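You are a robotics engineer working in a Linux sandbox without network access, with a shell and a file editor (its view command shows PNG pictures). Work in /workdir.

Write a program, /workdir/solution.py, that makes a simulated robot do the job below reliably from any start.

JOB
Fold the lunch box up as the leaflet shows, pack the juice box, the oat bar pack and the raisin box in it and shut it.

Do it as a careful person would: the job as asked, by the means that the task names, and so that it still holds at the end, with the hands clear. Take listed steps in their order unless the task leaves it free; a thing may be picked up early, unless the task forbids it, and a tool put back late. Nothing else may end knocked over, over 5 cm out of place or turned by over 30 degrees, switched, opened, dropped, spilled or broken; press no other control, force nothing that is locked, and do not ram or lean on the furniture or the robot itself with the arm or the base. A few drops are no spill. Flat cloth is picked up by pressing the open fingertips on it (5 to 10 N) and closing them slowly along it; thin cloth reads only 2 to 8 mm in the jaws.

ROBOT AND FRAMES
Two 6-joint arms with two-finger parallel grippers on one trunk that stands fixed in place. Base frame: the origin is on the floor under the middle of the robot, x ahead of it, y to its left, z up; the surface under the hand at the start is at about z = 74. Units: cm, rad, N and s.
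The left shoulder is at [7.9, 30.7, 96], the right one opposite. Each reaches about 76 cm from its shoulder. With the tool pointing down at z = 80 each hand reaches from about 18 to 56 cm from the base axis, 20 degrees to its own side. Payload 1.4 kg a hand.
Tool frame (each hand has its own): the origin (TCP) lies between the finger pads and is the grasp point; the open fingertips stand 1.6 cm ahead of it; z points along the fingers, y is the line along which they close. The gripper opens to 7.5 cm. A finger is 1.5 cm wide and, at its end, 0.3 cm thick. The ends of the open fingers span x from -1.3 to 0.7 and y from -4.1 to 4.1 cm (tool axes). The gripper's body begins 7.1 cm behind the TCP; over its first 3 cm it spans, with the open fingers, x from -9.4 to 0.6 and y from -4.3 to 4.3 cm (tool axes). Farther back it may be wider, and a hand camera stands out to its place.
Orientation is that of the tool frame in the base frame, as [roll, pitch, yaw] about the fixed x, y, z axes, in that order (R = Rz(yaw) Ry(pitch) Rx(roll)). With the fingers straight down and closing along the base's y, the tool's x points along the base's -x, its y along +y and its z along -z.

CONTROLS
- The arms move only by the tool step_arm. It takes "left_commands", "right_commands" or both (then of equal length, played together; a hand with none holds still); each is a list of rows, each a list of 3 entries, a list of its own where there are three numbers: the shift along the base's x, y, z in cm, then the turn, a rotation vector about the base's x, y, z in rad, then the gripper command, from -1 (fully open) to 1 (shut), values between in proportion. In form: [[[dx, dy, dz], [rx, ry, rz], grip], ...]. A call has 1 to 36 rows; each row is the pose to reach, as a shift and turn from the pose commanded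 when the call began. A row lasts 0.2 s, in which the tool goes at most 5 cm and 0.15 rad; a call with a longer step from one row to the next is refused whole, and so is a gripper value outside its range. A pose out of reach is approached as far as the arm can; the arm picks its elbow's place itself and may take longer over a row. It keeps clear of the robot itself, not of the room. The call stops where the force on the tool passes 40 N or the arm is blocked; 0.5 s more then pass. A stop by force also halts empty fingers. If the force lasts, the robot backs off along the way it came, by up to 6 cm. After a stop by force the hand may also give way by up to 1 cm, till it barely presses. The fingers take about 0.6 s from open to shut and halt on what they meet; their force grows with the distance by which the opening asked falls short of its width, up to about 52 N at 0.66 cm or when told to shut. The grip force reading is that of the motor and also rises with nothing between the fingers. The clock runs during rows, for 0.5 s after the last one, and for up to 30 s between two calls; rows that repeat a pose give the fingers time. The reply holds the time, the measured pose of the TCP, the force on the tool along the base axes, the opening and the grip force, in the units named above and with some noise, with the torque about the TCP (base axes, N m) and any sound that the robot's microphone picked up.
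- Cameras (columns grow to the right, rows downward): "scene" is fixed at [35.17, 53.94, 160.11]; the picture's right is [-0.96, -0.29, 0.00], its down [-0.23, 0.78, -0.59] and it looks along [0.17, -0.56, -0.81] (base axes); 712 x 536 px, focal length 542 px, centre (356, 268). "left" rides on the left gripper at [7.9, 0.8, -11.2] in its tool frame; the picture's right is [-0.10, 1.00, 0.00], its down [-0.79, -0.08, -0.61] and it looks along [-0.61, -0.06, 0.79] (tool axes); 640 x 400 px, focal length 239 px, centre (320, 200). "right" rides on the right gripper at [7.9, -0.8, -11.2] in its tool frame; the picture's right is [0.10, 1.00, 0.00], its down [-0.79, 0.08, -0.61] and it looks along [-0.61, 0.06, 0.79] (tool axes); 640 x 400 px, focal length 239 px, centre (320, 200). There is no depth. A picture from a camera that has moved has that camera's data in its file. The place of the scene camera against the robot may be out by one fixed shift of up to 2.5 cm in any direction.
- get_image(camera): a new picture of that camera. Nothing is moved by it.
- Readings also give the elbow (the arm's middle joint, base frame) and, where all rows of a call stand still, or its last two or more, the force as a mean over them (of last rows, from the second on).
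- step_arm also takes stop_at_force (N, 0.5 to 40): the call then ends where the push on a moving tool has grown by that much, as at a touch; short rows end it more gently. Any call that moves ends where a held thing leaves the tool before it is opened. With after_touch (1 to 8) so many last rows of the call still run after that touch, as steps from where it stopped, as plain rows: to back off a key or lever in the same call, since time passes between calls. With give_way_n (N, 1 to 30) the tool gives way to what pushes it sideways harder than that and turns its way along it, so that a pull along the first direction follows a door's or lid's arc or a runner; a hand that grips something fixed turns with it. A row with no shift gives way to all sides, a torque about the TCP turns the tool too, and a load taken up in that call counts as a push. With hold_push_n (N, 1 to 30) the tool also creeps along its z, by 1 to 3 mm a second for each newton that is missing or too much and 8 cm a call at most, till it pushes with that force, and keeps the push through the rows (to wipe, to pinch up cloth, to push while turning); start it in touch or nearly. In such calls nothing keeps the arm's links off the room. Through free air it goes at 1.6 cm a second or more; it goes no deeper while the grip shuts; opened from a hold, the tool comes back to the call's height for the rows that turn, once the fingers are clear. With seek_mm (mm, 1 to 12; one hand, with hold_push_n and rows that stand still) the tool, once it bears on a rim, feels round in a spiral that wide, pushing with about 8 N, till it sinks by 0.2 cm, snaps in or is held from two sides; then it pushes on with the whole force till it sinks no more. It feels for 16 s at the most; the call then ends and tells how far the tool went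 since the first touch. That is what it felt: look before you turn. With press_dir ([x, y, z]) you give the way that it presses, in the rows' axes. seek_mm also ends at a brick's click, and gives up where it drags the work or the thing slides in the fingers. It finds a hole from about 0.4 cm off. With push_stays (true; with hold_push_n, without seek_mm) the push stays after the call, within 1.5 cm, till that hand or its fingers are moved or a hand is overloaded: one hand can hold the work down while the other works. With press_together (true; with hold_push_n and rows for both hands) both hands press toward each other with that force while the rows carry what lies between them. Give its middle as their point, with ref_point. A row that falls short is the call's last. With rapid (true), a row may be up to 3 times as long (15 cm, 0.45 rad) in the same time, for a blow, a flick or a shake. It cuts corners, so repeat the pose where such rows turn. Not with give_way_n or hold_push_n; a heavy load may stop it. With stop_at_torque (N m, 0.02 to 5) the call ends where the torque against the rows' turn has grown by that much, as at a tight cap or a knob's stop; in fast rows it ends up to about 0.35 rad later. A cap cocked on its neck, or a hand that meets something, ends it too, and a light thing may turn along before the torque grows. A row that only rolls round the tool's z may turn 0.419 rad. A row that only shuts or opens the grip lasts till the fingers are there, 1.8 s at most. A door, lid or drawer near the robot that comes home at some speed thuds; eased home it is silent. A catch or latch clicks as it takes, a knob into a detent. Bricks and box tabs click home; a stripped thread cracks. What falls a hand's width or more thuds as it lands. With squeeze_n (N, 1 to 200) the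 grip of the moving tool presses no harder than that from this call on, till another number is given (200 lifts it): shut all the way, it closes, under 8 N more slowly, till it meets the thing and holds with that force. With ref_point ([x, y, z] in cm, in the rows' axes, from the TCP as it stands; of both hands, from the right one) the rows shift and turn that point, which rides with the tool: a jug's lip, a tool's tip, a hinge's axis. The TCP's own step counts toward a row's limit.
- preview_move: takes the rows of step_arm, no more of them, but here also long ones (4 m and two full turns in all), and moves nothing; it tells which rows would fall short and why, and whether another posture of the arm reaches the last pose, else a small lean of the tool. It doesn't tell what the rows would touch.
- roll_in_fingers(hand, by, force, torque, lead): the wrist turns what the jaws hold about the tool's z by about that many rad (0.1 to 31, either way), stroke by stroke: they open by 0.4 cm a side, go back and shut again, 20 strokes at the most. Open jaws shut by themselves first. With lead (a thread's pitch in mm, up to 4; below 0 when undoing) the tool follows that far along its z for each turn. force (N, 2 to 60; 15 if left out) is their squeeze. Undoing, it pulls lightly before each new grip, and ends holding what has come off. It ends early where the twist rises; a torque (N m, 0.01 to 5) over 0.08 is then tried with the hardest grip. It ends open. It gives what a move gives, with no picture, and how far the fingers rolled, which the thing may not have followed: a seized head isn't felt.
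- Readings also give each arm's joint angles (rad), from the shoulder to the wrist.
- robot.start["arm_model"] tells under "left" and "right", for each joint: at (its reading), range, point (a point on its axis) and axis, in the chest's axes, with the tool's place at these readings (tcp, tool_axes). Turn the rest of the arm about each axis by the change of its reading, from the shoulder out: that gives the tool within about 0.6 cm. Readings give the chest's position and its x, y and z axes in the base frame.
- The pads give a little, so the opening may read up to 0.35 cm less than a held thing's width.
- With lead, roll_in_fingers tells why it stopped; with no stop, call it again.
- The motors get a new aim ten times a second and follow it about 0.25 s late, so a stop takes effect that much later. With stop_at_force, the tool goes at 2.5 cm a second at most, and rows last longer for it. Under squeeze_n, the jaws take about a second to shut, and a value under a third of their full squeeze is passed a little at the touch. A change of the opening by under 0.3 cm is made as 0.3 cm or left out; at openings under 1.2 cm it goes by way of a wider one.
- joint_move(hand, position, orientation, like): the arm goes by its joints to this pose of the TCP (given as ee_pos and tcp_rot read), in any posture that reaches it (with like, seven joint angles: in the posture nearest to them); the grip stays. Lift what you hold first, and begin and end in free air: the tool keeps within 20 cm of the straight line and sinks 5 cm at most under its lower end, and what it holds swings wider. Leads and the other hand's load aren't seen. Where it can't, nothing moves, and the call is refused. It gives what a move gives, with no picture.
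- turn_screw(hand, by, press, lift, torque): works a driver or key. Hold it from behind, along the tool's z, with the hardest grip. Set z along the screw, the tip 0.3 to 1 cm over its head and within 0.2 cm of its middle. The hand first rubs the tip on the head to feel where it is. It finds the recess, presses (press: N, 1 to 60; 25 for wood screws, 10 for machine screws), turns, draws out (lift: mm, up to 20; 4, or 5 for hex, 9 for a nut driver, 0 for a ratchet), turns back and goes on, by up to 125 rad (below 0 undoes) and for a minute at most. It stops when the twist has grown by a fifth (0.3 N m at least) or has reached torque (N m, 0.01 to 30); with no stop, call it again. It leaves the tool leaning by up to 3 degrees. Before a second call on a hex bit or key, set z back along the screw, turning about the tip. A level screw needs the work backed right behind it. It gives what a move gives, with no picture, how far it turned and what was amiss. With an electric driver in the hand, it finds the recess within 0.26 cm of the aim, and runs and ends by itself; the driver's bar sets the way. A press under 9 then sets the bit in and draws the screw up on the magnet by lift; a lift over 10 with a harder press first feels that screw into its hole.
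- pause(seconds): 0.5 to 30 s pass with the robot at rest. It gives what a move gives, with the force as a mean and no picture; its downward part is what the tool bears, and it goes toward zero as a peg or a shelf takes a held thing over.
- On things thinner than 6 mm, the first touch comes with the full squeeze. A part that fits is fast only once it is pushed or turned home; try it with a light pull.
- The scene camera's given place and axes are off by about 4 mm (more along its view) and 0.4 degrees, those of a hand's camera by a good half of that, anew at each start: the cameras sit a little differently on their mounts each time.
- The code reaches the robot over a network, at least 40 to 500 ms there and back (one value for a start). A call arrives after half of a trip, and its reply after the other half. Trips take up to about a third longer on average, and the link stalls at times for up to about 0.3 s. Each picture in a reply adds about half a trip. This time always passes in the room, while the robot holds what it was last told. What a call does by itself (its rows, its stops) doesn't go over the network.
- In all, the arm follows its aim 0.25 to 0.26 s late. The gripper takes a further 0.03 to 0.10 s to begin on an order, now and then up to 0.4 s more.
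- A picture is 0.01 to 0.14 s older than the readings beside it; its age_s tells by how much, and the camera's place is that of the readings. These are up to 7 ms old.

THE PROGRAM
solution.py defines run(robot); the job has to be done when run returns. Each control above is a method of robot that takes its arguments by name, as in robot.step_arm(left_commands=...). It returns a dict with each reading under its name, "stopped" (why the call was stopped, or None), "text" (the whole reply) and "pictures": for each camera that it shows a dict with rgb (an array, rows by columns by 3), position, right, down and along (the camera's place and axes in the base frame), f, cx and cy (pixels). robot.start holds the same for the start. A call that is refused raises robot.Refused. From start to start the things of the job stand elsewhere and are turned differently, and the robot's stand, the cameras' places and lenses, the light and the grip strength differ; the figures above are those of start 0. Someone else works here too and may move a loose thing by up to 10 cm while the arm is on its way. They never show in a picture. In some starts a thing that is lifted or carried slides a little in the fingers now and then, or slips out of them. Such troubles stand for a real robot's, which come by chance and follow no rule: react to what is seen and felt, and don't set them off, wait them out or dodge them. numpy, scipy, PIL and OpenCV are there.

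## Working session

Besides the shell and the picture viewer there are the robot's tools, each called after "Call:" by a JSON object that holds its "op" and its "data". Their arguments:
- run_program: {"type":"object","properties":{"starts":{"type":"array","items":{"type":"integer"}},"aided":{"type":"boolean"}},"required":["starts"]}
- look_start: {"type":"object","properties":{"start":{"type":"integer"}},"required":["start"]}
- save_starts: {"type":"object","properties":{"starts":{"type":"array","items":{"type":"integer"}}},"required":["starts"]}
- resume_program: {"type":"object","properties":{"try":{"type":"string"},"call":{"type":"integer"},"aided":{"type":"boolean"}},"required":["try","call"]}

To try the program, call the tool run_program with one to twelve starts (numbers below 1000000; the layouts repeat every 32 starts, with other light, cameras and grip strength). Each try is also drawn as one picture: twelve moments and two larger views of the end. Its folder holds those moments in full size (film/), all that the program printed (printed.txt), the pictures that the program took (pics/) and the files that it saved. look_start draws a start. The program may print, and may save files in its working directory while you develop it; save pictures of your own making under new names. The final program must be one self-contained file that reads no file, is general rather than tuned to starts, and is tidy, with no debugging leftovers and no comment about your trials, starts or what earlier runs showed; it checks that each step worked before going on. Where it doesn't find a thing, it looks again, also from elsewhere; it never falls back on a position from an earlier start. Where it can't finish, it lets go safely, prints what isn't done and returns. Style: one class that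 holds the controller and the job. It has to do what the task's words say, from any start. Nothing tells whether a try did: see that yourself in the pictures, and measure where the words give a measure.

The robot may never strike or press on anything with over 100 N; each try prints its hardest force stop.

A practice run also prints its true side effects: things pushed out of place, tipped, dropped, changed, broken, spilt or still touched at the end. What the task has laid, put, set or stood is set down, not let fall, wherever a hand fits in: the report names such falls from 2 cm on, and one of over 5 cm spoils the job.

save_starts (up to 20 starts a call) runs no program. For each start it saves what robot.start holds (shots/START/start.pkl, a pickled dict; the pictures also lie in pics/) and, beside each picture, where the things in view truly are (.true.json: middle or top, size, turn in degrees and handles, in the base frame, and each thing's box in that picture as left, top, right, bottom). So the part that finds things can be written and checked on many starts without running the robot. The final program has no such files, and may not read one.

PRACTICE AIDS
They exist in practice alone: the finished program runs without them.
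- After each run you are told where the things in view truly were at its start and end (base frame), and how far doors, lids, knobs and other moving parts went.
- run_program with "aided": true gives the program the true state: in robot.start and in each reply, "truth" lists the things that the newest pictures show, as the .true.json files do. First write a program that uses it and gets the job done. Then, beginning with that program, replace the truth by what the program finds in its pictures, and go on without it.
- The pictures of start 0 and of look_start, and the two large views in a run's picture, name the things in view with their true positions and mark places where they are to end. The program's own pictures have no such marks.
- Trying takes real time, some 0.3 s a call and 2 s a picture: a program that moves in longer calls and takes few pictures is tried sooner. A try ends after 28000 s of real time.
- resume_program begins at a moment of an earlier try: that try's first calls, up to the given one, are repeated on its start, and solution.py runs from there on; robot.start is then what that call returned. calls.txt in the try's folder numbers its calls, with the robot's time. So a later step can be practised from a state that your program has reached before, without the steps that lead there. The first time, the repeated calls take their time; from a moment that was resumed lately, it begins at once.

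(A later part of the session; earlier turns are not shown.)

```bash
cd /workdir; ls; cat src/a_geom.py; wc -l src/*.py dev/*.py
```

```text
__pycache__
dev
mk
mont
pics
runs
shots
solution.py
src
start0
"""Fold the lunch box, pack the three snacks in it and shut it.

Lengths are in cm. The box frame has its origin in the middle of the box's floor,
u across the blank, v towards the lid and w up. The hands' readings are off by
several degrees, so one Kalman filter estimates the arms' errors, the box's place
and its crease angles from pictures, and all moves are given in true coordinates.
"""
from collections import namedtuple

import cv2
import numpy as np
from scipy.spatial.transform import Rotation

TABLE = 74.0
UP = np.array([0.0, 0.0, 1.0])
HANDS = ("left", "right")

# ---------------------------------------------------------------- arms

SIGN = {"left": 1, "right": -1}
JOINT_LOW = np.array([-2.583, -1.536, 0.035, -1.536, 0.035, -2.059])
JOINT_HIGH = np.array([3.019, 2.059, 3.054, 1.536, 3.107, 2.059])
STIFFNESS = np.array([8000, 8000, 8000, 1000, 1000, 1000])  # N cm / rad
FRICTION_LAG = np.radians([0.2, 0.3, 0.2, 0.18, 0.2, 0.2])
UPPER_ARM, FOREARM, FOREARM_BEND = 26.4, np.hypot(24.5, 6.0), np.arctan2(6.0, 24.5)
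FLANGE = np.array([[0.0, 0, 1], [0, 1, 0], [-1, 0, 0]])
TIP = np.array([-0.1, 0.0, 1.6])  # the end of the fingers in the tool frame
OPEN = 7.5
HOLD = 16.0  # N with which a hand holds the card down

NO_PUSH = np.zeros(3)

# Where the end of the fingers is to be, the tool's axes, the opening and the force that the fingers exert.
Aim = namedtuple("Aim", "tip axes opening push", defaults=(0.0, NO_PUSH))


def raised(aim, height):
    return aim._replace(tip=aim.tip + height * UP)


def turn(axis, angle):
    c, s = np.cos(angle), np.sin(angle)
    i, j = (axis + 1) % 3, (axis + 2) % 3
    matrix = np.eye(3)
    matrix[i, i], matrix[i, j], matrix[j, i], matrix[j, j] = c, -s, s, c
    return matrix


def matrix_of(rotvec):
    return Rotation.from_rotvec(rotvec).as_matrix()


def rotvec_of(matrix):
    return Rotation.from_matrix(matrix).as_rotvec()


def heading(degrees):
    return np.array([np.cos(np.radians(degrees)), np.sin(np.radians(degrees)), 0.0])


def bearing(vector):
    return np.degrees(np.arctan2(vector[1], vector[0]))


def wrap(degrees, period=360):
    return (degrees + period / 2) % period - period / 2


def shoulder(hand):
    return np.array([6.0, 30.0 * SIGN[hand], 96.0])


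def leaning(towards, lean):
    return matrix_of(np.cross(heading(towards), UP) * np.radians(lean))


def tool_axes(facing, towards=0.0, lean=0.0):
    """The hand's camera looks along the bearing `facing`; the fingers point down, leaning `towards`."""
    return leaning(towards, lean) @ turn(2, np.radians(facing)) @ np.diag([-1.0, 1, -1])


def forward(hand, q):
    s = SIGN[hand]
    axes = turn(2, -s * q[0])
    place = shoulder(hand) + 2 * axes[:, 0]
    for angle, link in ((q[1], (0, 0, UPPER_ARM)), (q[2] - np.pi / 2, (24.5, 0, 6)), (q[3], (7.4, 0, 0))):
        axes = axes @ turn(1, angle)
        place = place + axes @ link
    axes = axes @ turn(2, s * (q[4] - np.pi / 2)) @ turn(0, -s * q[5])
    return place + axes @ (16.63, 0, -4.4), axes @ FLANGE


def fingertip(place, axes):
    return place + axes @ TIP


def inverse(hand, place, axes):
    """The joint angles for a pose of the TCP, and how many cm of reach are to spare."""
    s = SIGN[hand]
    wrist = place - axes @ (4.4, 0, 16.63) - shoulder(hand)
    swing = np.arctan2(wrist[1], wrist[0])
    local = turn(2, -swing) @ axes @ FLANGE.T
    pitch, yaw = np.arctan2(-local[2, 0], local[0, 0]), np.arcsin(np.clip(local[1, 0], -1, 1))
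    rest = (turn(1, pitch) @ turn(2, yaw)).T @ local
    out, up = np.hypot(*wrist[:2]) - 2 - 7.4 * np.cos(pitch), wrist[2] + 7.4 * np.sin(pitch)
    spare = UPPER_ARM + FOREARM - np.hypot(out, up)
    span = UPPER_ARM + FOREARM - max(spare, 0.05)
    lift = np.arccos(np.clip((UPPER_ARM**2 + span**2 - FOREARM**2) / (2 * UPPER_ARM * span), -1, 1))
    elbow = np.arccos(np.clip((UPPER_ARM**2 + FOREARM**2 - span**2) / (2 * UPPER_ARM * FOREARM), -1, 1))
    q1, q2 = np.pi / 2 - np.arctan2(up, out) - lift, np.pi - elbow + FOREARM_BEND
    roll = np.arctan2(rest[2, 1], rest[1, 1])
    return np.array([-s * swing, q1, q2, pitch - q1 - q2 + np.pi / 2, np.pi / 2 + s * yaw, -s * roll]), spare


def jacobian(function, x, step=1e-4):
    at = function(x)
    return np.array([(function(x + d) - at) / step for d in np.eye(len(x)) * step]).T


# ---------------------------------------------------------------- the blank

Panel = namedtuple("Panel", "parent hinge outward outline")
PANELS = []


def add_panel(parent, hinge, outward, outline, su=1, sv=1):
    flip = np.array([su, sv], float)
    PANELS.append(Panel(parent, hinge * flip, outward * flip, outline * flip))
    return len(PANELS) - 1


def symmetric(*half):
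    return list(half) + [(-u, v) for u, v in half[::-1]]


FLOOR = add_panel(None, (0, 0), (0, 1), symmetric((8.6, -6.7), (8.6, 6.7)))
SIDE = {s: add_panel(FLOOR, (8.6, 0), (1, 0), [(8.6, -6.47), (14.8, -6.47), (14.8, 6.47), (8.6, 6.47)], s) for s in (-1, 1)}
EAR = {
    (s, t): add_panel(SIDE[s], (0, 6.47), (0, 1), [(8.8, 6.47), (14.68, 6.47), (14.68, 10.45), (13.7, 12.4), (8.8, 12.4)], s, t)
    for s in (-1, 1)
    for t in (-1, 1)
}
FRONT = add_panel(FLOOR, (0, -6.7), (0, -1), symmetric((8.6, -12.92), (8.6, -6.7)))
RIM = add_panel(FRONT, (0, -12.92), (0, -1), symmetric((8.4, -13.39), (8.4, -12.92)))
INNER = add_panel(RIM, (0, -13.39), (0, -1), symmetric((8.14, -19.52), (8.38, -13.39)))
BACK = add_panel(FLOOR, (0, 6.7), (0, 1), symmetric((8.6, 6.7), (8.6, 12.91)))
LID = add_panel(BACK, (0, 12.91), (0, 1), symmetric((8.25, 12.91), (8.25, 25.61)))
WING_OUTLINE = [(8.25, 13.3), (9.4, 13.6), (11.01, 15), (12.48, 17), (13.77, 19.7), (13.77, 23.2), (8.25, 25.3)]
WING = {s: add_panel(LID, (8.25, 0), (1, 0), WING_OUTLINE, s) for s in (-1, 1)}
FLAP = add_panel(LID, (0, 25.61), (0, 1), symmetric((7.88, 25.61), (6.65, 31.2)))


def panel_frames(angles):
    """For each panel the turn and shift that carry it from the flat blank to its folded place."""
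    turns, shifts = np.tile(np.eye(3), (len(PANELS), 1, 1)), np.tile([0, 0, 0.08], (len(PANELS), 1))
    for i, (parent, hinge, (a, b), _) in enumerate(PANELS[1:], 1):
        cross, angle, hinge = np.array([[0, 0, -a], [0, 0, -b], [a, b, 0]]), np.radians(angles[i]), np.append(hinge, 0)
        fold = np.eye(3) + np.sin(angle) * cross + (1 - np.cos(angle)) * cross @ cross
        turns[i], shifts[i] = turns[parent] @ fold, shifts[parent] + turns[parent] @ (hinge - fold @ hinge)
    return turns, shifts


def sample_outlines(spacing=0.6):
    """Points on the panels' edges (panel, is a crease, u, v, direction), and each panel's bounding lines."""
    samples, bounds = [], []
    for i, panel in enumerate(PANELS):
        lines = []
        for a, b in zip(panel.outline, np.roll(panel.outline, -1, 0)):
            length = np.linalg.norm(b - a)
            along = (b - a) / length
            inward = np.array([-along[1], along[0]])
            inward *= np.sign(inward @ (panel.outline.mean(0) - a))
            lines.append([*inward, -inward @ a])
            creases = [k for k, p in enumerate(PANELS) if k and i in (k, p.parent) and np.abs((np.array([a, b]) - p.hinge) @ p.outward).max() < 0.01]
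            count = max(1, int(length / spacing))
            if creases in ([], [i]):
                samples += [[i, len(creases), *(a + (b - a) * (k + 0.5) / count), *along] for k in range(count)]
        bounds.append(np.array(lines))
    samples += [[FLOOR, 0, s * u, -6.25, 1, 0] for s in (-1, 1) for u in np.arange(3.2, 6.4, 0.4)]  # the tabs' slots
    return np.array(samples), bounds


SAMPLES, PANEL_BOUNDS = sample_outlines()
SAMPLE_PANEL = SAMPLES[:, 0].astype(int)


def folded_samples(angles):
    turns, shifts = panel_frames(angles)
    plane = turns[SAMPLE_PANEL][:, :, :2]
    return np.einsum("nij,nj->ni", plane, SAMPLES[:, 2:4]) + shifts[SAMPLE_PANEL], np.einsum("nij,nj->ni", plane, SAMPLES[:, 4:6])


def in_sight(angles, points, eye):
    """Which samples show as an edge from `eye`: not on a flat crease and not behind another panel."""
    shown = (SAMPLES[:, 1] == 0) | (np.abs(angles[SAMPLE_PANEL]) > 30)
    distance = np.linalg.norm(points - eye, axis=1)
    for i, (axes, shift, bounds) in enumerate(zip(*panel_frames(angles), PANEL_BOUNDS)):
        e, p = (eye - shift) @ axes, (points - shift) @ axes
        part = e[2] / (e[2] - p[:, 2] + 1e-9)
        hit = e[:2] + part[:, None] * (p[:, :2] - e[:2])
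        inside = (hit @ bounds[:, :2].T + bounds[:, 2]).min(1) > -0.03
        shown &= ~(inside & (part > 0) & ((1 - part) * distance > 0.35) & (SAMPLE_PANEL != i))
    return shown


  205 src/a_geom.py
  106 src/b_vis.py
  262 src/c_core.py
   23 src/d_job.py
  100 src/e_fold.py
   50 src/z_dev.py
   45 dev/coll.py
   11 dev/e1.py
   13 dev/e2.py
   13 dev/e3.py
   18 dev/e4.py
   24 dev/e5.py
   16 dev/f1.py
   21 dev/f2.py
   31 dev/geo0.py
   36 dev/kin.py
  105 dev/lib0.py
   26 dev/opt.py
   13 dev/opt2.py
   15 dev/stiff.py
   18 dev/t1.py
   31 dev/t2.py
   30 dev/t3.py
   15 dev/t4.py
   17 dev/t5.py
   22 dev/t6.py
   15 dev/top.py
  125 dev/vis.py
 1406 total
```

```bash
cd /workdir; cat src/b_vis.py; cat src/c_core.py
```

```text
# ---------------------------------------------------------------- pictures

# A picture with its camera's place, axes (right, down, along), focal length and centre.
View = namedtuple("View", "rgb eye axes focal centre")


def project(view, points):
    local = (points - view.eye) @ view.axes
    return local[..., :2] / np.maximum(local[..., 2:], 1.0) * view.focal + view.centre


def read_at(image, pixels):
    pixels = pixels.astype(np.float32)
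    return cv2.remap(image, pixels[..., 0], pixels[..., 1], cv2.INTER_LINEAR)


def blur(image, sigma):
    return cv2.GaussianBlur(image.astype(np.float32), (0, 0), sigma)


def grow(mask, size):
    return cv2.dilate(mask.astype(np.uint8), np.ones((size, size))) > 0


def edge_maps(rgb):
    """Edge direction (as a doubled angle), edge strength, how far to trust it, and where the grippers are not."""
    log = np.log(blur(rgb, 0.7) + 10)
    light, warmth = log.mean(2), log[..., 0] - log[..., 2]
    tensor = 0
    for channel in (light, 0.6 * warmth):
        gx, gy = cv2.Scharr(channel, -1, 1, 0) / 32, cv2.Scharr(channel, -1, 0, 1) / 32
        tensor = tensor + np.dstack([gx * gx - gy * gy, 2 * gx * gy])
    tensor = blur(tensor, 1.0)
    energy = np.linalg.norm(tensor, axis=2) + 1e-12
    gripper = (light < np.log(85)) & (np.abs(blur(warmth, 1.5) - 0.12) < 0.17)
    clear = ~grow(~grow(~gripper, 5), 9)
    trust = energy / (energy + 0.025**2) * clear * grow(blur(warmth, 1.0) > 0.33, 7)
    return tensor / energy[..., None], np.sqrt(energy), trust.astype(np.float32), clear.astype(np.float32)


Fit = namedtuple("Fit", "change information matched expected")


def fit_box(view, angles, cov):
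    """Fit the folded outline to a picture taken from `view` (box frame).

    The unknowns, with the prior `cov`, are the camera's turn and shift and the change of each crease.
    Returns them with their information matrix, and each panel's matched and expected edge points.
    """
    direction, strength, trust, clear = edge_maps(view.rgb)
    rng, prior = np.random.default_rng(0), np.linalg.inv(cov)

    def edges(x):
        moved = view._replace(eye=view.eye + x[3:6], axes=matrix_of(x[:3]) @ view.axes)
        points, along = folded_samples(angles + x[6:])
        pixels = project(moved, points)
        return pixels, project(moved, points + 0.3 * along) - pixels, points

    def linearise(x):
        pixels, along, points = edges(x)
        length = np.linalg.norm(along, axis=1)
        keep = in_sight(angles + x[6:], points, view.eye + x[3:6]) & (length > 0.25)
        keep &= ((pixels > 2) & (pixels < np.array(trust.shape[::-1]) - 3)).all(1)
        normal = (along[keep] / length[keep, None])[:, ::-1] * [1, -1]
        slope = jacobian(lambda y: (edges(y)[0][keep] * normal).sum(1), x, 1e-3)
        doubled = np.c_[normal[:, 0] ** 2 - normal[:, 1] ** 2, 2 * normal[:, 0] * normal[:, 1]]
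        return pixels[keep], normal, doubled[:, None], slope, keep

    x, spread = np.zeros(len(cov)), cov
    for sigma in (7, 5, 4, 3, 2):  # coarse: sample the unknowns on ever sharper edge maps
        pixels, normal, doubled, slope, keep = linearise(x)
        if len(pixels) < 20:
            return None
        across = pixels[:, None] + np.arange(-60, 61)[:, None] * normal[:, None]
        profile = (read_at(blur(direction * trust[..., None], sigma) * sigma / 2, across) * doubled).sum(2)
        mean = np.zeros(len(x))
        for _ in range(3):
            tries = mean + rng.standard_normal((1500, len(x))) @ np.linalg.cholesky(spread).T
            score = profile[np.arange(len(pixels)), np.clip(np.rint(tries @ slope.T).astype(int) + 60, 0, 120)].sum(1)
            best = tries[np.argsort(((x + tries) @ prior * (x + tries)).sum(1) - score)[:100]]
            mean, spread = best[:30].mean(0), 0.8 * np.cov(best.T) + 0.25 * spread
        x = x + mean
    offsets = np.arange(-8, 8.1, 0.5)
    for reach in (5, 4, 3, 2.5, 2, 2):  # fine: robust least squares on the nearest edges
        pixels, normal, doubled, slope, keep = linearise(x)
        if len(pixels) < 20:
            return None
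        across = pixels[:, None] + offsets[:, None] * normal[:, None]
        edge, aligned = read_at(strength, across), np.clip((read_at(direction, across) * doubled).sum(2), 0, 1)
        peak = (edge >= np.roll(edge, 1, 1)) & (edge > np.roll(edge, -1, 1)) & (np.abs(offsets) < 8)
        score = read_at(trust, across) * aligned**3 * peak * np.exp(-0.5 * (offsets / reach) ** 2)
        rows, k = np.arange(len(pixels)), score.argmax(1)
        before, at, after = edge[rows, k - 1], edge[rows, k], edge[rows, k + 1]
        miss = offsets[k] + 0.25 * np.clip((before - after) / np.minimum(before - 2 * at + after, -1e-9), -1, 1)
        step = np.zeros(len(x))
        for _ in range(4):
            weight = score[rows, k] / (1 + (2.5 * (miss - slope @ step) / reach) ** 2) / 2.5**2
            information = slope.T @ (slope * weight[:, None])
            step = np.linalg.solve(information + prior, slope.T @ (weight * miss) - prior @ x)
        x = x + step
    matched = (score[rows, k] > 0.3) & (np.abs(miss - slope @ step) < 1.6)
    expected = read_at(clear, pixels[None])[0] > 0.5
    fit_box.debug = (edges(x)[0][keep], matched, expected)
    return Fit(x, information, *(np.bincount(SAMPLE_PANEL[keep], m, len(PANELS)) for m in (matched, expected)))


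# ---------------------------------------------------------------- the filter's state

SPREADS = []


def add_state(*spreads):
    SPREADS.extend(spreads)
    return np.arange(len(SPREADS) - len(spreads), len(SPREADS))


BOX = add_state(2.0, 2.0, 4.0)  # x, y and the turn in degrees
CREASES = add_state(*[0.3] * len(PANELS))  # degrees
OFFSETS = {h: add_state(*np.radians([0.5, 0.7, 0.7, 3.5, 1.5, 2.5])) for h in HANDS}  # true joints less their readings
SHIFT = {h: add_state(0.4, 0.3, 0.6) for h in HANDS}
LOCAL = {h: add_state(0.007, 0.007, 0.007, 0.15, 0.15, 0.15) for h in HANDS}  # what holds only near one posture
MOUNT = {h: add_state(0.004, 0.004, 0.004, 0.2, 0.2, 0.2) for h in HANDS}  # a camera's turn and shift
MOUNT["scene"] = add_state(0.006, 0.006, 0.006, 1.2, 1.2, 1.2)
SPREADS = np.array(SPREADS)


class Failed(Exception):
    """A step could not be done."""


class LunchBoxJob:
    def __init__(self, robot):
        self.robot = robot
        self.reading = robot.start
        self.state, self.cov = np.zeros(len(SPREADS)), np.diag(SPREADS**2)
        self.aim, self.sent, self.joints, self.lag, self.camera_in_tool, self.pictured_at = {}, {}, {}, {}, {}, {}
        for hand in HANDS:
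            self.take_over(hand, OPEN)
            place, axes = self.sent[hand]
            view = self.view_of(robot.start["pictures"][hand])
            self.camera_in_tool[hand] = (view.eye - place) @ axes, axes.T @ view.axes
            self.pictured_at[hand] = self.joints[hand]

    # ------------------------------------------------------------ moving

    def true_pose(self, hand, joints, state):
        place, axes = forward(hand, joints + state[OFFSETS[hand]])
        return place + self.hand_shift(hand, state), matrix_of(state[LOCAL[hand][:3]]) @ axes

    @staticmethod
    def hand_shift(hand, state):
        """A wrist offset barely moves the TCP with the arm straight ahead, hence the term in x."""
        return state[SHIFT[hand]] + state[LOCAL[hand][3:]] + (27 * state[OFFSETS[hand][3]], 0, -0.45)

    def joints_for(self, hand, tip, axes):
        place = tip - axes @ TIP - self.hand_shift(hand, self.state)
        joints, spare = inverse(hand, place, matrix_of(-self.state[LOCAL[hand][:3]]) @ axes)
        return joints - self.state[OFFSETS[hand]], spare

    def can_reach(self, hand, tip, axes):
        joints, spare = self.joints_for(hand, tip, axes)
        return spare > 1.0 and (joints > JOINT_LOW + 0.04).all() and (joints < JOINT_HIGH - 0.04).all()

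    def read_pose(self, hand):
        return np.array(self.reading[hand + "_ee_pos"]), Rotation.from_euler("xyz", self.reading[hand + "_tcp_rot"]).as_matrix()

    def where(self, hand):
        """Where the end of the fingers truly is, and the tool's axes."""
        place, axes = self.true_pose(hand, inverse(hand, *self.read_pose(hand))[0], self.state)
        return fingertip(place, axes), axes

    def take_over(self, hand, opening):
        """Go on from where the hand has come to rest."""
        self.sent[hand] = self.read_pose(hand)
        self.joints[hand], self.lag[hand] = inverse(hand, *self.sent[hand])[0], np.zeros(6)
        self.aim[hand] = Aim(*self.where(hand), opening)

    def between(self, hand, start, end, count):
        """Aims on the straight line to `end`; the tool turns as the joints would turn it."""
        a, b = (inverse(hand, aim.tip - aim.axes @ TIP, aim.axes)[0] for aim in (start, end))
        aims = []
        for part in np.arange(1, count) / count:
            mixed = Aim(*(p + (q - p) * part for p, q in zip(start, end)))
            aims.append(mixed._replace(axes=forward(hand, a + (b - a) * part)[1]))
        return aims + [end]

    def rows_needed(self, hand, start, end, speed):
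        axes = [start.axes] + [aim.axes for aim in self.between(hand, start, end, 4)]
        swing = 4 * max(np.linalg.norm(rotvec_of(b @ a.T)) for a, b in zip(axes, axes[1:]))
        needs = np.linalg.norm(end.tip - start.tip) / speed, swing / 0.12, abs(end.opening - start.opening) / 2.5, np.linalg.norm(end.push - start.push) / (3 * min(speed, 2))
        return max(1, int(np.ceil(max(needs))))

    def command_for(self, hand, aim):
        """The pose to send: past the aim by the joints' friction, and by their give under the wanted push."""
        joints = self.joints_for(hand, aim.tip, aim.axes)[0]
        self.lag[hand] = np.clip(self.lag[hand] + joints - self.joints[hand], -FRICTION_LAG, FRICTION_LAG)
        self.joints[hand] = joints
        if aim.push.any():
            joints = joints + aim.push @ jacobian(lambda q: fingertip(*forward(hand, q)), joints) / STIFFNESS
        return forward(hand, np.clip(joints + self.lag[hand], JOINT_LOW, JOINT_HIGH))

    def move(self, paths, speed=3.5, rest=0, **options):
        """Take each hand through its list of aims, the hands in step, at `speed` cm a row."""
        aims = {hand: [self.aim[hand]] for hand in paths}
        for k in range(max(map(len, paths.values()))):
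            ends = {hand: path[min(k, len(path) - 1)] for hand, path in paths.items()}
            count = max(self.rows_needed(hand, aims[hand][-1], end, speed) for hand, end in ends.items())
            for hand, end in ends.items():
                aims[hand] += self.between(hand, aims[hand][-1], end, count)
        rows = [dict(zip(aims, row)) for row in zip(*aims.values())][1:]
        rows += rows[-1:] * rest
        commands, last = [], {hand: self.sent[hand] for hand in paths}
        for row in rows:
            poses = {hand: self.command_for(hand, aim) for hand, aim in row.items()}
            steps = {h: (poses[h][0] - last[h][0], rotvec_of(poses[h][1] @ last[h][1].T)) for h in paths}
            count = int(max(max(np.linalg.norm(shift) / 4.9, np.linalg.norm(spin) / 0.148) for shift, spin in steps.values())) + 1
            for part in np.arange(1, count + 1) / count:
                commands.append({h: (last[h][0] + part * shift, matrix_of(part * spin) @ last[h][1], row[h]) for h, (shift, spin) in steps.items()})
            last = poses
        for k in range(0, len(commands), 36):
            if not self.send(commands[k : k + 36], options):
                return False
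        return True

    def send(self, commands, options):
        calls = {}
        for hand in commands[0]:
            origin, origin_axes = self.sent[hand]
            calls[hand + "_commands"] = [
                [(place - origin).tolist(), rotvec_of(axes @ origin_axes.T).tolist(), float(1 - 2 * aim.opening / OPEN)]
                for place, axes, aim in (command[hand] for command in commands)
            ]
        self.reading = self.robot.step_arm(**calls, **options)
        cut_short = bool(self.reading["stopped"]) or any("out of reach" in key for key in self.reading)
        for hand, (place, axes, aim) in commands[-1].items():
            self.sent[hand], self.aim[hand] = (place, axes), aim
            if cut_short:
                self.take_over(hand, aim.opening)
        return not cut_short

    def route(self, hand, end, height):
        """The aims that take a hand up to `height` above the table, across and down to `end`."""
        start = self.aim[hand]._replace(push=NO_PUSH)
        over = [aim._replace(tip=np.append(aim.tip[:2], max(aim.tip[2], TABLE + height)), push=NO_PUSH) for aim in (start, end)]
        return [start, *over, end]

    # ------------------------------------------------------------ the box's frame

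    @property
    def angles(self):
        return self.state[CREASES]

    def at(self, u, v, w=0.0):
        x, y, yaw = self.state[BOX]
        return turn(2, np.radians(yaw)) @ (u, v, w) + (x, y, TABLE)

    def in_box_frame(self, point):
        return (point - self.at(0, 0)) @ turn(2, np.radians(self.state[BOX[2]]))

    def pose(self, hand, spot, facing, towards=0.0, lean=0.0, opening=0.0, push=NO_PUSH):
        """An aim given in the box's frame."""
        yaw = self.state[BOX[2]]
        return self.within_reach(hand, Aim(self.at(*spot), tool_axes(facing + yaw, towards + yaw, lean), opening, turn(2, np.radians(yaw)) @ push))

    def within_reach(self, hand, aim):
        """The aim, with the fingers leaning outward as far as the arm needs to get there."""
        outward = bearing(aim.tip - shoulder(hand))
        for lean in range(0, 70, 2):
            if self.can_reach(hand, aim.tip, leaning(outward, lean) @ aim.axes):
                return aim._replace(axes=leaning(outward, lean) @ aim.axes)
        raise Failed(f"the {hand} hand cannot reach {aim.tip.round(1)}")

    # ------------------------------------------------------------ looking

    @staticmethod
    def view_of(picture):
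        axes = np.array([picture["right"], picture["down"], picture["along"]], float).T
        u, _, vt = np.linalg.svd(axes)
        return View(picture["rgb"], np.array(picture["position"], float), u @ vt, picture["f"], np.array([picture["cx"], picture["cy"]]) - 0.5)

    def picture(self, camera):
        """A new picture, with its camera where the readings put it."""
        view = self.view_of(self.robot.get_image(camera=camera)["pictures"][camera])
        if camera in HANDS:
            joints = self.joints_behind(camera, view)
            kept = np.exp(-np.linalg.norm(joints - self.pictured_at[camera]) / 0.7)
            self.pictured_at[camera], local = joints, LOCAL[camera]
            self.state[local] *= kept
            self.cov[local] *= kept
            self.cov[:, local] *= kept
            self.cov[local, local] += (1 - kept**2) * SPREADS[local] ** 2
        return view

    def joints_behind(self, hand, view):
        eye, axes = self.camera_in_tool[hand]
        tool = view.axes @ axes.T
        return inverse(hand, view.eye - tool @ eye, tool)[0]

    def corrected(self, camera, view, state):
        """The view with its camera where it truly is."""
        mount = state[MOUNT[camera]]
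        if camera == "scene":
            return view._replace(eye=view.eye + mount[3:], axes=matrix_of(mount[:3]) @ view.axes)
        eye, axes = self.camera_in_tool[camera]
        place, tool = self.true_pose(camera, self.joints_behind(camera, view), state)
        return view._replace(eye=place + tool @ (eye + mount[3:]), axes=tool @ matrix_of(mount[:3]) @ axes)

    def seen_from_box(self, camera, view, state):
        view, box = self.corrected(camera, view, state), turn(2, np.radians(state[BOX[2]]))
        return view._replace(eye=(view.eye - (*state[BOX[:2]], TABLE)) @ box, axes=box.T @ view.axes)

    def absorb(self, slope, change, information):
        """Update the filter from the fitted `change` of quantities that depend on the state by `slope`."""
        cov = slope @ self.cov @ slope.T
        gain = self.cov @ slope.T @ np.linalg.inv(cov)
        self.state += gain @ change
        self.cov -= gain @ (cov - np.linalg.inv(np.linalg.inv(cov) + information)) @ gain.T
        self.cov = (self.cov + self.cov.T) / 2

    def expect(self, index, value, spread):
        """Forget what is known of some entries of the state in favour of a guess."""
        self.state[index] = value
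        self.cov[index], self.cov[:, index] = 0, 0
        self.cov[index, index] = np.square(spread)

    def loosen(self, shift, spin):
        """The box may have slid by about `shift` cm and `spin` degrees."""
        self.cov[BOX, BOX] += np.square([shift, shift, spin])

    def measure(self, camera, view):
        """Fit the box to a picture and, if it fits, update the filter."""
        seen = self.seen_from_box(camera, view, self.state)

        def unknowns(state):
            other = self.seen_from_box(camera, view, state)
            return np.r_[rotvec_of(other.axes @ seen.axes.T), other.eye, state[CREASES]]

        slope = jacobian(unknowns, self.state)
        fit = fit_box(seen, self.angles, slope @ self.cov @ slope.T)
        if fit is None or fit.matched.sum() < max(30, 0.45 * fit.expected.sum()):
            return None
        self.absorb(slope, fit.change, fit.information)
        return fit

    def look(self, camera):
        return self.measure(camera, self.picture(camera))

    def find_fingertips(self, hand, views):
        """Calibrate a hand camera's mount on the tips of the open fingers, dark in all of `views`."""
        brightest = np.max([view.rgb.mean(2) for view in views], 0)
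        eye, axes = self.camera_in_tool[hand]

        def tips(state):
            mount = state[MOUNT[hand]]
            view = views[0]._replace(eye=eye + mount[3:], axes=matrix_of(mount[:3]) @ axes)
            return project(view, np.array([[0.53, -3.97, 1.6], [0.53, 3.97, 1.6]])).ravel()

        found = []
        for column, row in np.rint(tips(self.state)).astype(int).reshape(2, 2):
            window = brightest[row - 16 : row + 24, column - 16 : column + 17]
            dark = window < (np.percentile(window, 5) + np.median(window)) / 2
            top = np.argmax(dark.sum(1) >= 2)
            found += [column - 16 + np.nonzero(dark[top : top + 4])[1].mean(), row - 16 + top]
        miss, slope = found - tips(self.state), jacobian(tips, self.state)
        if np.abs(miss).max() < 15:
            cov = slope @ self.cov @ slope.T
            self.absorb(slope, cov @ np.linalg.solve(cov + 0.5 * np.eye(4), miss), 2 * np.eye(4))
```

```bash
cd /workdir; cat src/d_job.py src/e_fold.py src/z_dev.py dev/f1.py dev/f2.py mk mont
```

```text
    # ------------------------------------------------------------ getting ready

    def calibrate(self):
        """Look at the flat blank from several postures of each arm."""
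        middle = self.at(0, 4)
        for hand in HANDS:
            self.move({hand: [self.parked(hand)]})
        for hand in HANDS:
            views = []
            for shift, height, facing in ((0, 17, 0), (4, 11, 65), (-4, 12, -65), (-8, 8, 0)):
                spot = middle + (0, -4 * SIGN[hand] * 0 + shift, height)
                spot = spot + heading(bearing(shoulder(hand) - spot)) * max(0, np.linalg.norm((spot - shoulder(hand))[:2]) - 50)
                outward = bearing(spot - shoulder(hand))
                self.move({hand: [self.within_reach(hand, Aim(spot, tool_axes(outward + facing, outward, 12), OPEN))]}, rest=3)
                views.append(self.picture(hand))
                self.measure(hand, views[-1])
            self.find_fingertips(hand, views)
            self.move({hand: [self.parked(hand)]})

    @staticmethod
    def parked(hand):
        return Aim(np.array([26.0, 36.0 * SIGN[hand], TABLE + 20]), tool_axes(0), OPEN)

    # ------------------------------------------------------------ holding and sliding the card

    def hold(self, holds, force=HOLD, height=9):
        """Press the card down. For each hand: u, v, and its facing, lean bearing and lean as for the right hand."""
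        aims = {}
        for hand, (u, v, facing, towards, lean) in holds.items():
            aims[hand] = self.pose(hand, (u, v, 0.3), -SIGN[hand] * facing, -SIGN[hand] * towards, lean)
        self.move({hand: self.route(hand, raised(aim, 1.5), height) for hand, aim in aims.items()})
        self.move({hand: [aim, aim._replace(push=-force * UP)] for hand, aim in aims.items()}, speed=1)

    def let_go(self, hands, height=9):
        aims = {hand: self.aim[hand]._replace(push=NO_PUSH) for hand in hands}
        self.move({hand: [aim, raised(aim, TABLE + height - aim.tip[2])] for hand, aim in aims.items()}, speed=2)

    def slide(self, spots, place, spin):
        """With both hands on `spots`, bring the box's origin to `place` and turn it by `spin` degrees."""
        self.hold({hand: (*spot, 10, 65, 25) for hand, spot in spots.items()}, 6.0)
        origin, paths = self.at(0, 0), {}
        before = np.array([self.where(hand)[0] for hand in HANDS])
        middle = before.mean(0)
        goal = np.append(place, TABLE) + turn(2, np.radians(spin)) @ (middle - origin)
        for hand in HANDS:
            aim, paths[hand] = self.aim[hand], []
            for part in np.linspace(0.2, 1, 5):
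                tip = middle + part * (goal - middle) + turn(2, np.radians(part * spin)) @ (aim.tip - middle)
                paths[hand].append(self.within_reach(hand, aim._replace(tip=tip)))
        self.move(paths, speed=1.2)
        self.st('left'); self.st('right'); self.peek()
        self.move({hand: [self.aim[hand]._replace(push=-force * UP) for force in (4, 3, 2, 1.5, 1, 0.5)] for hand in HANDS})
        self.st('left'); self.st('right'); self.peek()
        self.let_go(spots, 8)
        self.state[BOX] = (*place, wrap(self.state[BOX[2]] + spin))
        self.loosen(1.2, 4)

    # ------------------------------------------------------------ folding

    @staticmethod
    def swing(panel, along, radius, angle):
        """The spot (box frame) for a fingertip `angle` degrees round a hinge that lies on the table."""
        _, hinge, outward, _ = PANELS[panel]
        c, s = np.cos(np.radians(angle)), np.sin(np.radians(angle))
        return (*(hinge + along * np.abs(outward[::-1]) + (radius * c + 0.3) * outward), radius * s - 0.1)

    def catch_edge(self, hand, panel, along, length, posture):
        """Push on a flat panel's edge, so that friction lifts it with the fingers."""

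        def aim(radius, angle=0, press=0.0):
            return self.pose(hand, self.swing(panel, along, radius, angle), *posture, press=press)

        for attempt in range(4):
            self.move({hand: self.route(hand, raised(aim(length + 1), 6), 9)}, rest=2)
            self.look(hand)
            push, press = length - 1.9, 1.0 + attempt
            self.move({hand: [raised(aim(length + 1), 1.2)]})
            easing = [aim(push, 0, force) for force in np.arange(press, 0, -0.4)] + [aim(push, a) for a in (0, 1.5, 3, 5, 8, 12, 17, 23)]
            self.move({hand: [aim(length + 1), aim(length + 1, 0, press)] + easing}, speed=0.5)
            held_back = (self.in_box_frame(self.where(hand)[0]) - self.in_box_frame(self.aim[hand].tip))[:2] @ PANELS[panel].outward
            self.st(hand, 'caught %.2f' % held_back); self.peek('', hand)
            if held_back > 0.7:
                return
            self.loosen(0.3, 1)
        raise Failed("a panel's edge could not be lifted")

    def crease(self, hand, panel, along, length, angle, posture, wait):
        """Lift a flat panel, carry it `angle` degrees round its hinge and let it spring back."""

        def aim(radius, angle):
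            return self.pose(hand, self.swing(panel, along, radius, angle), *posture)

        self.catch_edge(hand, panel, along, length, posture)
        arc = [aim(length - 1.6, a) for a in np.linspace(30, angle, int(angle / 12))]
        self.move({hand: arc}, speed=0.7, rest=int(5 * wait))
        self.st(hand); self.peek('held', hand)
        clear = aim(length + 1.5, 0.55 * angle - 30)
        self.move({hand: arc[: len(arc) // 3 : -1] + [clear, raised(clear, 5)]}, speed=1.5, rest=2)
        self.expect(CREASES[panel], 0.57 * angle, 8)
        self.loosen(0.3, 1)
        self.look(hand)

    def fold_ear(self, hand, s, t, gap):
        """One finger sweeps the ear round; the other backs the side, and the two close to `gap`."""

        def aim(inner, beyond, outer):
            spot = s * (8.6 + (inner + outer) / 2), t * (6.47 + beyond), 3.8
            return self.pose(hand, spot, -90 * t, -90 * t, 30, outer - inner)

        self.move({hand: self.route(hand, raised(aim(3.0, 5.2, 4.4), 6), 9)}, rest=2)
        self.look(hand)
        sweep = [aim(*step) for step in ((3.0, 5.2, 4.4), (0.5, 5.1, 2.4), (-2.0, 4.4, 2.3), (-3.7, 2.8, 2.3), (-4.2, 1.0, 2.3), (-3.9, -1.0, 1.8))]
        self.move({hand: sweep[:1]})
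        for a in sweep[1:]:
            self.move({hand: [a]}, speed=0.7); self.peek('', hand)
        self.move({hand: [aim(-3.2, -2.4, 1.0), aim(0.2 - gap, -3.0, 0.2)]}, speed=0.7, rest=5)
        self.st(hand); self.peek('pinched', hand)
        self.move({hand: [aim(-3.2, -2.4, 1.4)] + sweep[:1:-1] + [aim(-1.0, 6.5, 2.3), raised(aim(-1.0, 6.5, 2.3), 6)]}, speed=1.5, rest=2)
        self.expect(CREASES[EAR[s, t]], 85, 10)
        self.cov[CREASES[SIDE[s]], CREASES[SIDE[s]]] += 5**2
        self.loosen(0.2, 1)
        self.look(hand)


import pickle, os, time
np.set_printoptions(precision=2, suppress=True, linewidth=220)
TRUE_NAMES = {SIDE[-1]:'left side',SIDE[1]:'right side',EAR[-1,-1]:'left front ear',EAR[-1,1]:'left back ear',EAR[1,-1]:'right front ear',EAR[1,1]:'right back ear',FRONT:'front wall',RIM:'wall top',INNER:'inner wall',BACK:'back wall',LID:'lid',WING[-1]:'left lid wing',WING[1]:'right lid wing',FLAP:'lid flap'}
SHORT = {SIDE[-1]:'S-',SIDE[1]:'S+',EAR[-1,-1]:'Ef-',EAR[-1,1]:'Eb-',EAR[1,-1]:'Ef+',EAR[1,1]:'Eb+',FRONT:'F',RIM:'R',INNER:'I',BACK:'B',LID:'L',WING[-1]:'W-',WING[1]:'W+',FLAP:'Fl'}
class Spy:
    def __init__(s, robot):
        s.robot=robot; s.start=robot.start; s.Refused=robot.Refused; s.n=0; s.T={}; s.fresh={}; s.note(robot.start); s.t=0
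    def note(s, r):
        if r.get('truth'):
            s.fresh={t['name'].replace('lunch box ',''):t for t in r['truth']}; s.T.update(s.fresh)
        s.t=r.get('time',getattr(s,'t',0))
        extra={k:v for k,v in r.items() if not(k.startswith(('left_','right_','chest','left joints','right joints')) or k in('text','time','pictures','truth','arm_model')) and v}
        if extra: print('   !', s.n, str(extra)[:300])
        return r
    def __getattr__(s, name):
        def call(**kw):
            s.n+=1; return s.note(getattr(s.robot,name)(**kw))
        return call
class Dev(LunchBoxJob):
    use_truth=False; quiet=False
    def __init__(s, robot, resume=None):
        spy=Spy(robot); s.log=[]
        if resume:
            d=pickle.load(open(resume,'rb')); spy.n=d.pop('n'); spy.T=d.pop('T'); s.__dict__.update(d); s.robot=spy; s.aim={h:Aim(*a[:3],a[3] if np.ndim(a[3]) else -a[3]*UP) for h,a in s.aim.items()}
        else: super().__init__(spy)
    def mark(s, name):
        d={k:v for k,v in s.__dict__.items() if k not in('robot','log')}; d['n']=s.robot.n; d['T']=s.robot.T; d['aim']={h:tuple(a) for h,a in s.aim.items()}
        pickle.dump(d,open(f'ck_{name}.pkl','wb')); print('==',name,'call',s.robot.n,'t',s.robot.t)
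    def true_angles(s): return {i:s.robot.fresh[n]['now'] for i,n in TRUE_NAMES.items() if n in s.robot.fresh}
    def measure(s, camera, view):
        ta=s.true_angles(); rec=dict(n=s.robot.n,camera=camera,view=view,state=s.state.copy(),cov=s.cov.copy(),truth=dict(s.robot.fresh),cit=s.camera_in_tool); s.log.append(rec)
        if s.use_truth:
            for i,a in ta.items(): s.expect(CREASES[i],a,.7)
        fit_box.debug=None; before=s.state[BOX].copy()
        f=super().measure(camera, view); rec['after']=s.state.copy(); rec['dbg']=fit_box.debug
        b=s.robot.fresh.get('lunch box')
        if not s.quiet or not f:
            dbg=fit_box.debug
            print(' look',s.robot.n,camera[0],'%d/%d'%(dbg[1].sum(),dbg[2].sum()) if dbg else '', 'box' if f else 'BAD',s.state[BOX].round(1),b and '(%s %s %s t%s)'%(*b['centre'][:2],b['yaw'],b['tilt']),
              ' '.join('%s%.0f'%(SHORT[i]+'=',s.angles[i])+('(%.0f)'%ta[i] if i in ta and abs(ta[i]-s.angles[i])>1.5 else '') for i in SHORT if abs(s.angles[i]-rec['state'][CREASES[i]])>1.5 or abs(ta.get(i,s.angles[i])-s.angles[i])>3))
        return f
    def peek(s, tag='', camera='scene'):
        s.robot.get_image(camera=camera); b=s.robot.fresh.get('lunch box')
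        print(' peek',s.robot.n,tag,b and '(%s %s %s t%s)'%(*b['centre'][:2],b['yaw'],b['tilt']),' '.join('%s=%.0f'%(SHORT[i],a) for i,a in s.true_angles().items() if abs(a)>1.5))
    def st(s, h, tag=''):
        tip,ax=s.where(h); print('  ',tag,h[0],'aim',s.in_box_frame(s.aim[h].tip),'err',tip-s.aim[h].tip,'lean %.0f'%np.degrees(np.arccos(-ax[2,2])),'F',s.reading[h+'_wrist_force'],'w',s.reading[h+'_gripper_width'])
    def save(s):
        for r in s.log: r['view']=r['view']._replace(rgb=cv2.imencode('.png',r['view'].rgb)[1]) if r['view'].rgb.ndim==3 else r['view']
        pickle.dump([dict(r,view=tuple(r['view'])) for r in s.log],open('log.pkl','wb'))
def run(robot):
    j=Dev(robot); j.use_truth=True
    try:
        b=j.robot.T['lunch box']; j.state[BOX]=[*b['centre'][:2],b['yaw']]; j.expect(BOX,j.state[BOX],[.3,.3,.5])
        j.calibrate()
        for h in HANDS: print(h,np.degrees(j.state[OFFSETS[h]]),j.state[SHIFT[h]],j.state[MOUNT[h][3:]],np.sqrt(np.diag(j.cov))[MOUNT[h][3:]])
        j.mark('cal')
        # one hand, open fingers: does the blank turn?
        h='left'
        a=j.pose(h,(0,3,.15),-30,opening=OPEN)
        j.move({h:j.route(h,a._replace(tip=a.tip+2*UP),10)},rest=2); j.st(h); j.look(h)
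        a=j.pose(h,(0,3,.15),-30,opening=OPEN)
        j.move({h:[a,a._replace(press=12)]},speed=1); j.st(h)
        j.move({h:[j.pose(h,(0,3,.15),-50,opening=OPEN,press=12)]},speed=1); j.st(h); j.peek('rolled -20')
        j.move({h:j.route(h,j.parked(h),10)})
    finally: j.save()
def run(robot):
    j=Dev(robot,'/workdir/runs/016_start22/ck_pos.pkl'); j.use_truth=True; j.quiet=True
    try:
        h='left';first=True
        for op,gs in((7.5,(2,4,6,9)),(0,(-10,0,8))):
          for g in gs:
            out=[]
            for F,down in((2.5,1),(4,1),(6,1),(4,3)):
              def A(r,z=0,F=0,p=0):
                a=j.pose(h,(8.6+r+(0 if op else .3),3,z-.1),-90,180,g,push=(-F,0,-p),opening=op)
                return a._replace(tip=a.tip-a.axes[:,1]*np.sign(a.axes[0,1])*op/2)
              if first: j.move({h:j.route(h,A(7.2,3),3)},rest=2); j.look(h); first=False
              j.move({h:[A(7.2,1.),A(7.2,0,0,down),A(5.9,0,0,down),A(5.9,0,F,down)]},speed=.4,rest=1)
              e=j.in_box_frame(j.where(h)[0])-j.in_box_frame(j.aim[h].tip)
              j.move({h:[A(5.9,0,F),A(5.75,1.45,F)]},speed=.4)
              e2=j.in_box_frame(j.where(h)[0])-j.in_box_frame(j.aim[h].tip)
              out.append('| %.2f %.2f %s %.2f'%(e[0]-.3,e[2]-.1,'YES' if e2[0]>-.45 else 'no',e2[0]))
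              j.move({h:[A(5.75,1.45),A(7.5,1.45)]})
            print(op,g,*out)
        j.peek()
    finally: j.save()
#!/bin/bash
# mk name: solution.py = src parts + dev hooks + dev/name.py ; mk final: without hooks
cd /workdir
if [ "$1" = final ]; then cat src/[a-y]_*.py > solution.py; else cat src/[a-x]_*.py src/z_dev.py dev/$1.py > solution.py; fi
python3 -m py_compile solution.py
#!/usr/bin/env python3
# mont run cols scale items...   items: pic numbers like 15 or 15:x0,y0,x1,y1
import sys,glob,cv2,numpy as np
run=sys.argv[1]
run=sorted(glob.glob('/workdir/runs/*'),key=lambda p:int(p.split('/')[-1].split('_')[0]))[int(run)] if run.startswith('-') else glob.glob(f'/workdir/runs/{int(run):03d}_*')[0]
cols=int(sys.argv[2]);sc=float(sys.argv[3]);ims=[]
items=sys.argv[4:] or [p.split('/')[-1][:-4] for p in sorted(glob.glob(run+'/pics/*.png')) if not p.split('/')[-1].startswith('000')]
for it in items:
    n,_,crop=it.partition(':')
    f=(glob.glob(f'{run}/pics/{int(n):03d}_*.png') if n.isdigit() else glob.glob(f'{run}/pics/{n}.png')+glob.glob(f'{run}/{n}*.png')+glob.glob(f'{run}/{n}*.jpg'))[0]
    im=cv2.imread(f)
    if crop: a,b,c,d=map(int,crop.split(','));im=im[b:d,a:c]
    im=cv2.resize(im,None,fx=sc,fy=sc,interpolation=cv2.INTER_CUBIC if sc>1 else cv2.INTER_AREA)
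    cv2.putText(im,f.split('/')[-1][:-4],(4,16),0,.55,(0,255,255),1,cv2.LINE_AA);ims.append(im)
h=max(i.shape[0] for i in ims);w=max(i.shape[1] for i in ims)
W=np.zeros((h*((len(ims)+cols-1)//cols),w*cols,3),np.uint8)
for k,i in enumerate(ims): W[k//cols*h:k//cols*h+i.shape[0],k%cols*w:k%cols*w+i.shape[1]]=i
cv2.imwrite('/workdir/dev/v.png',W)
```

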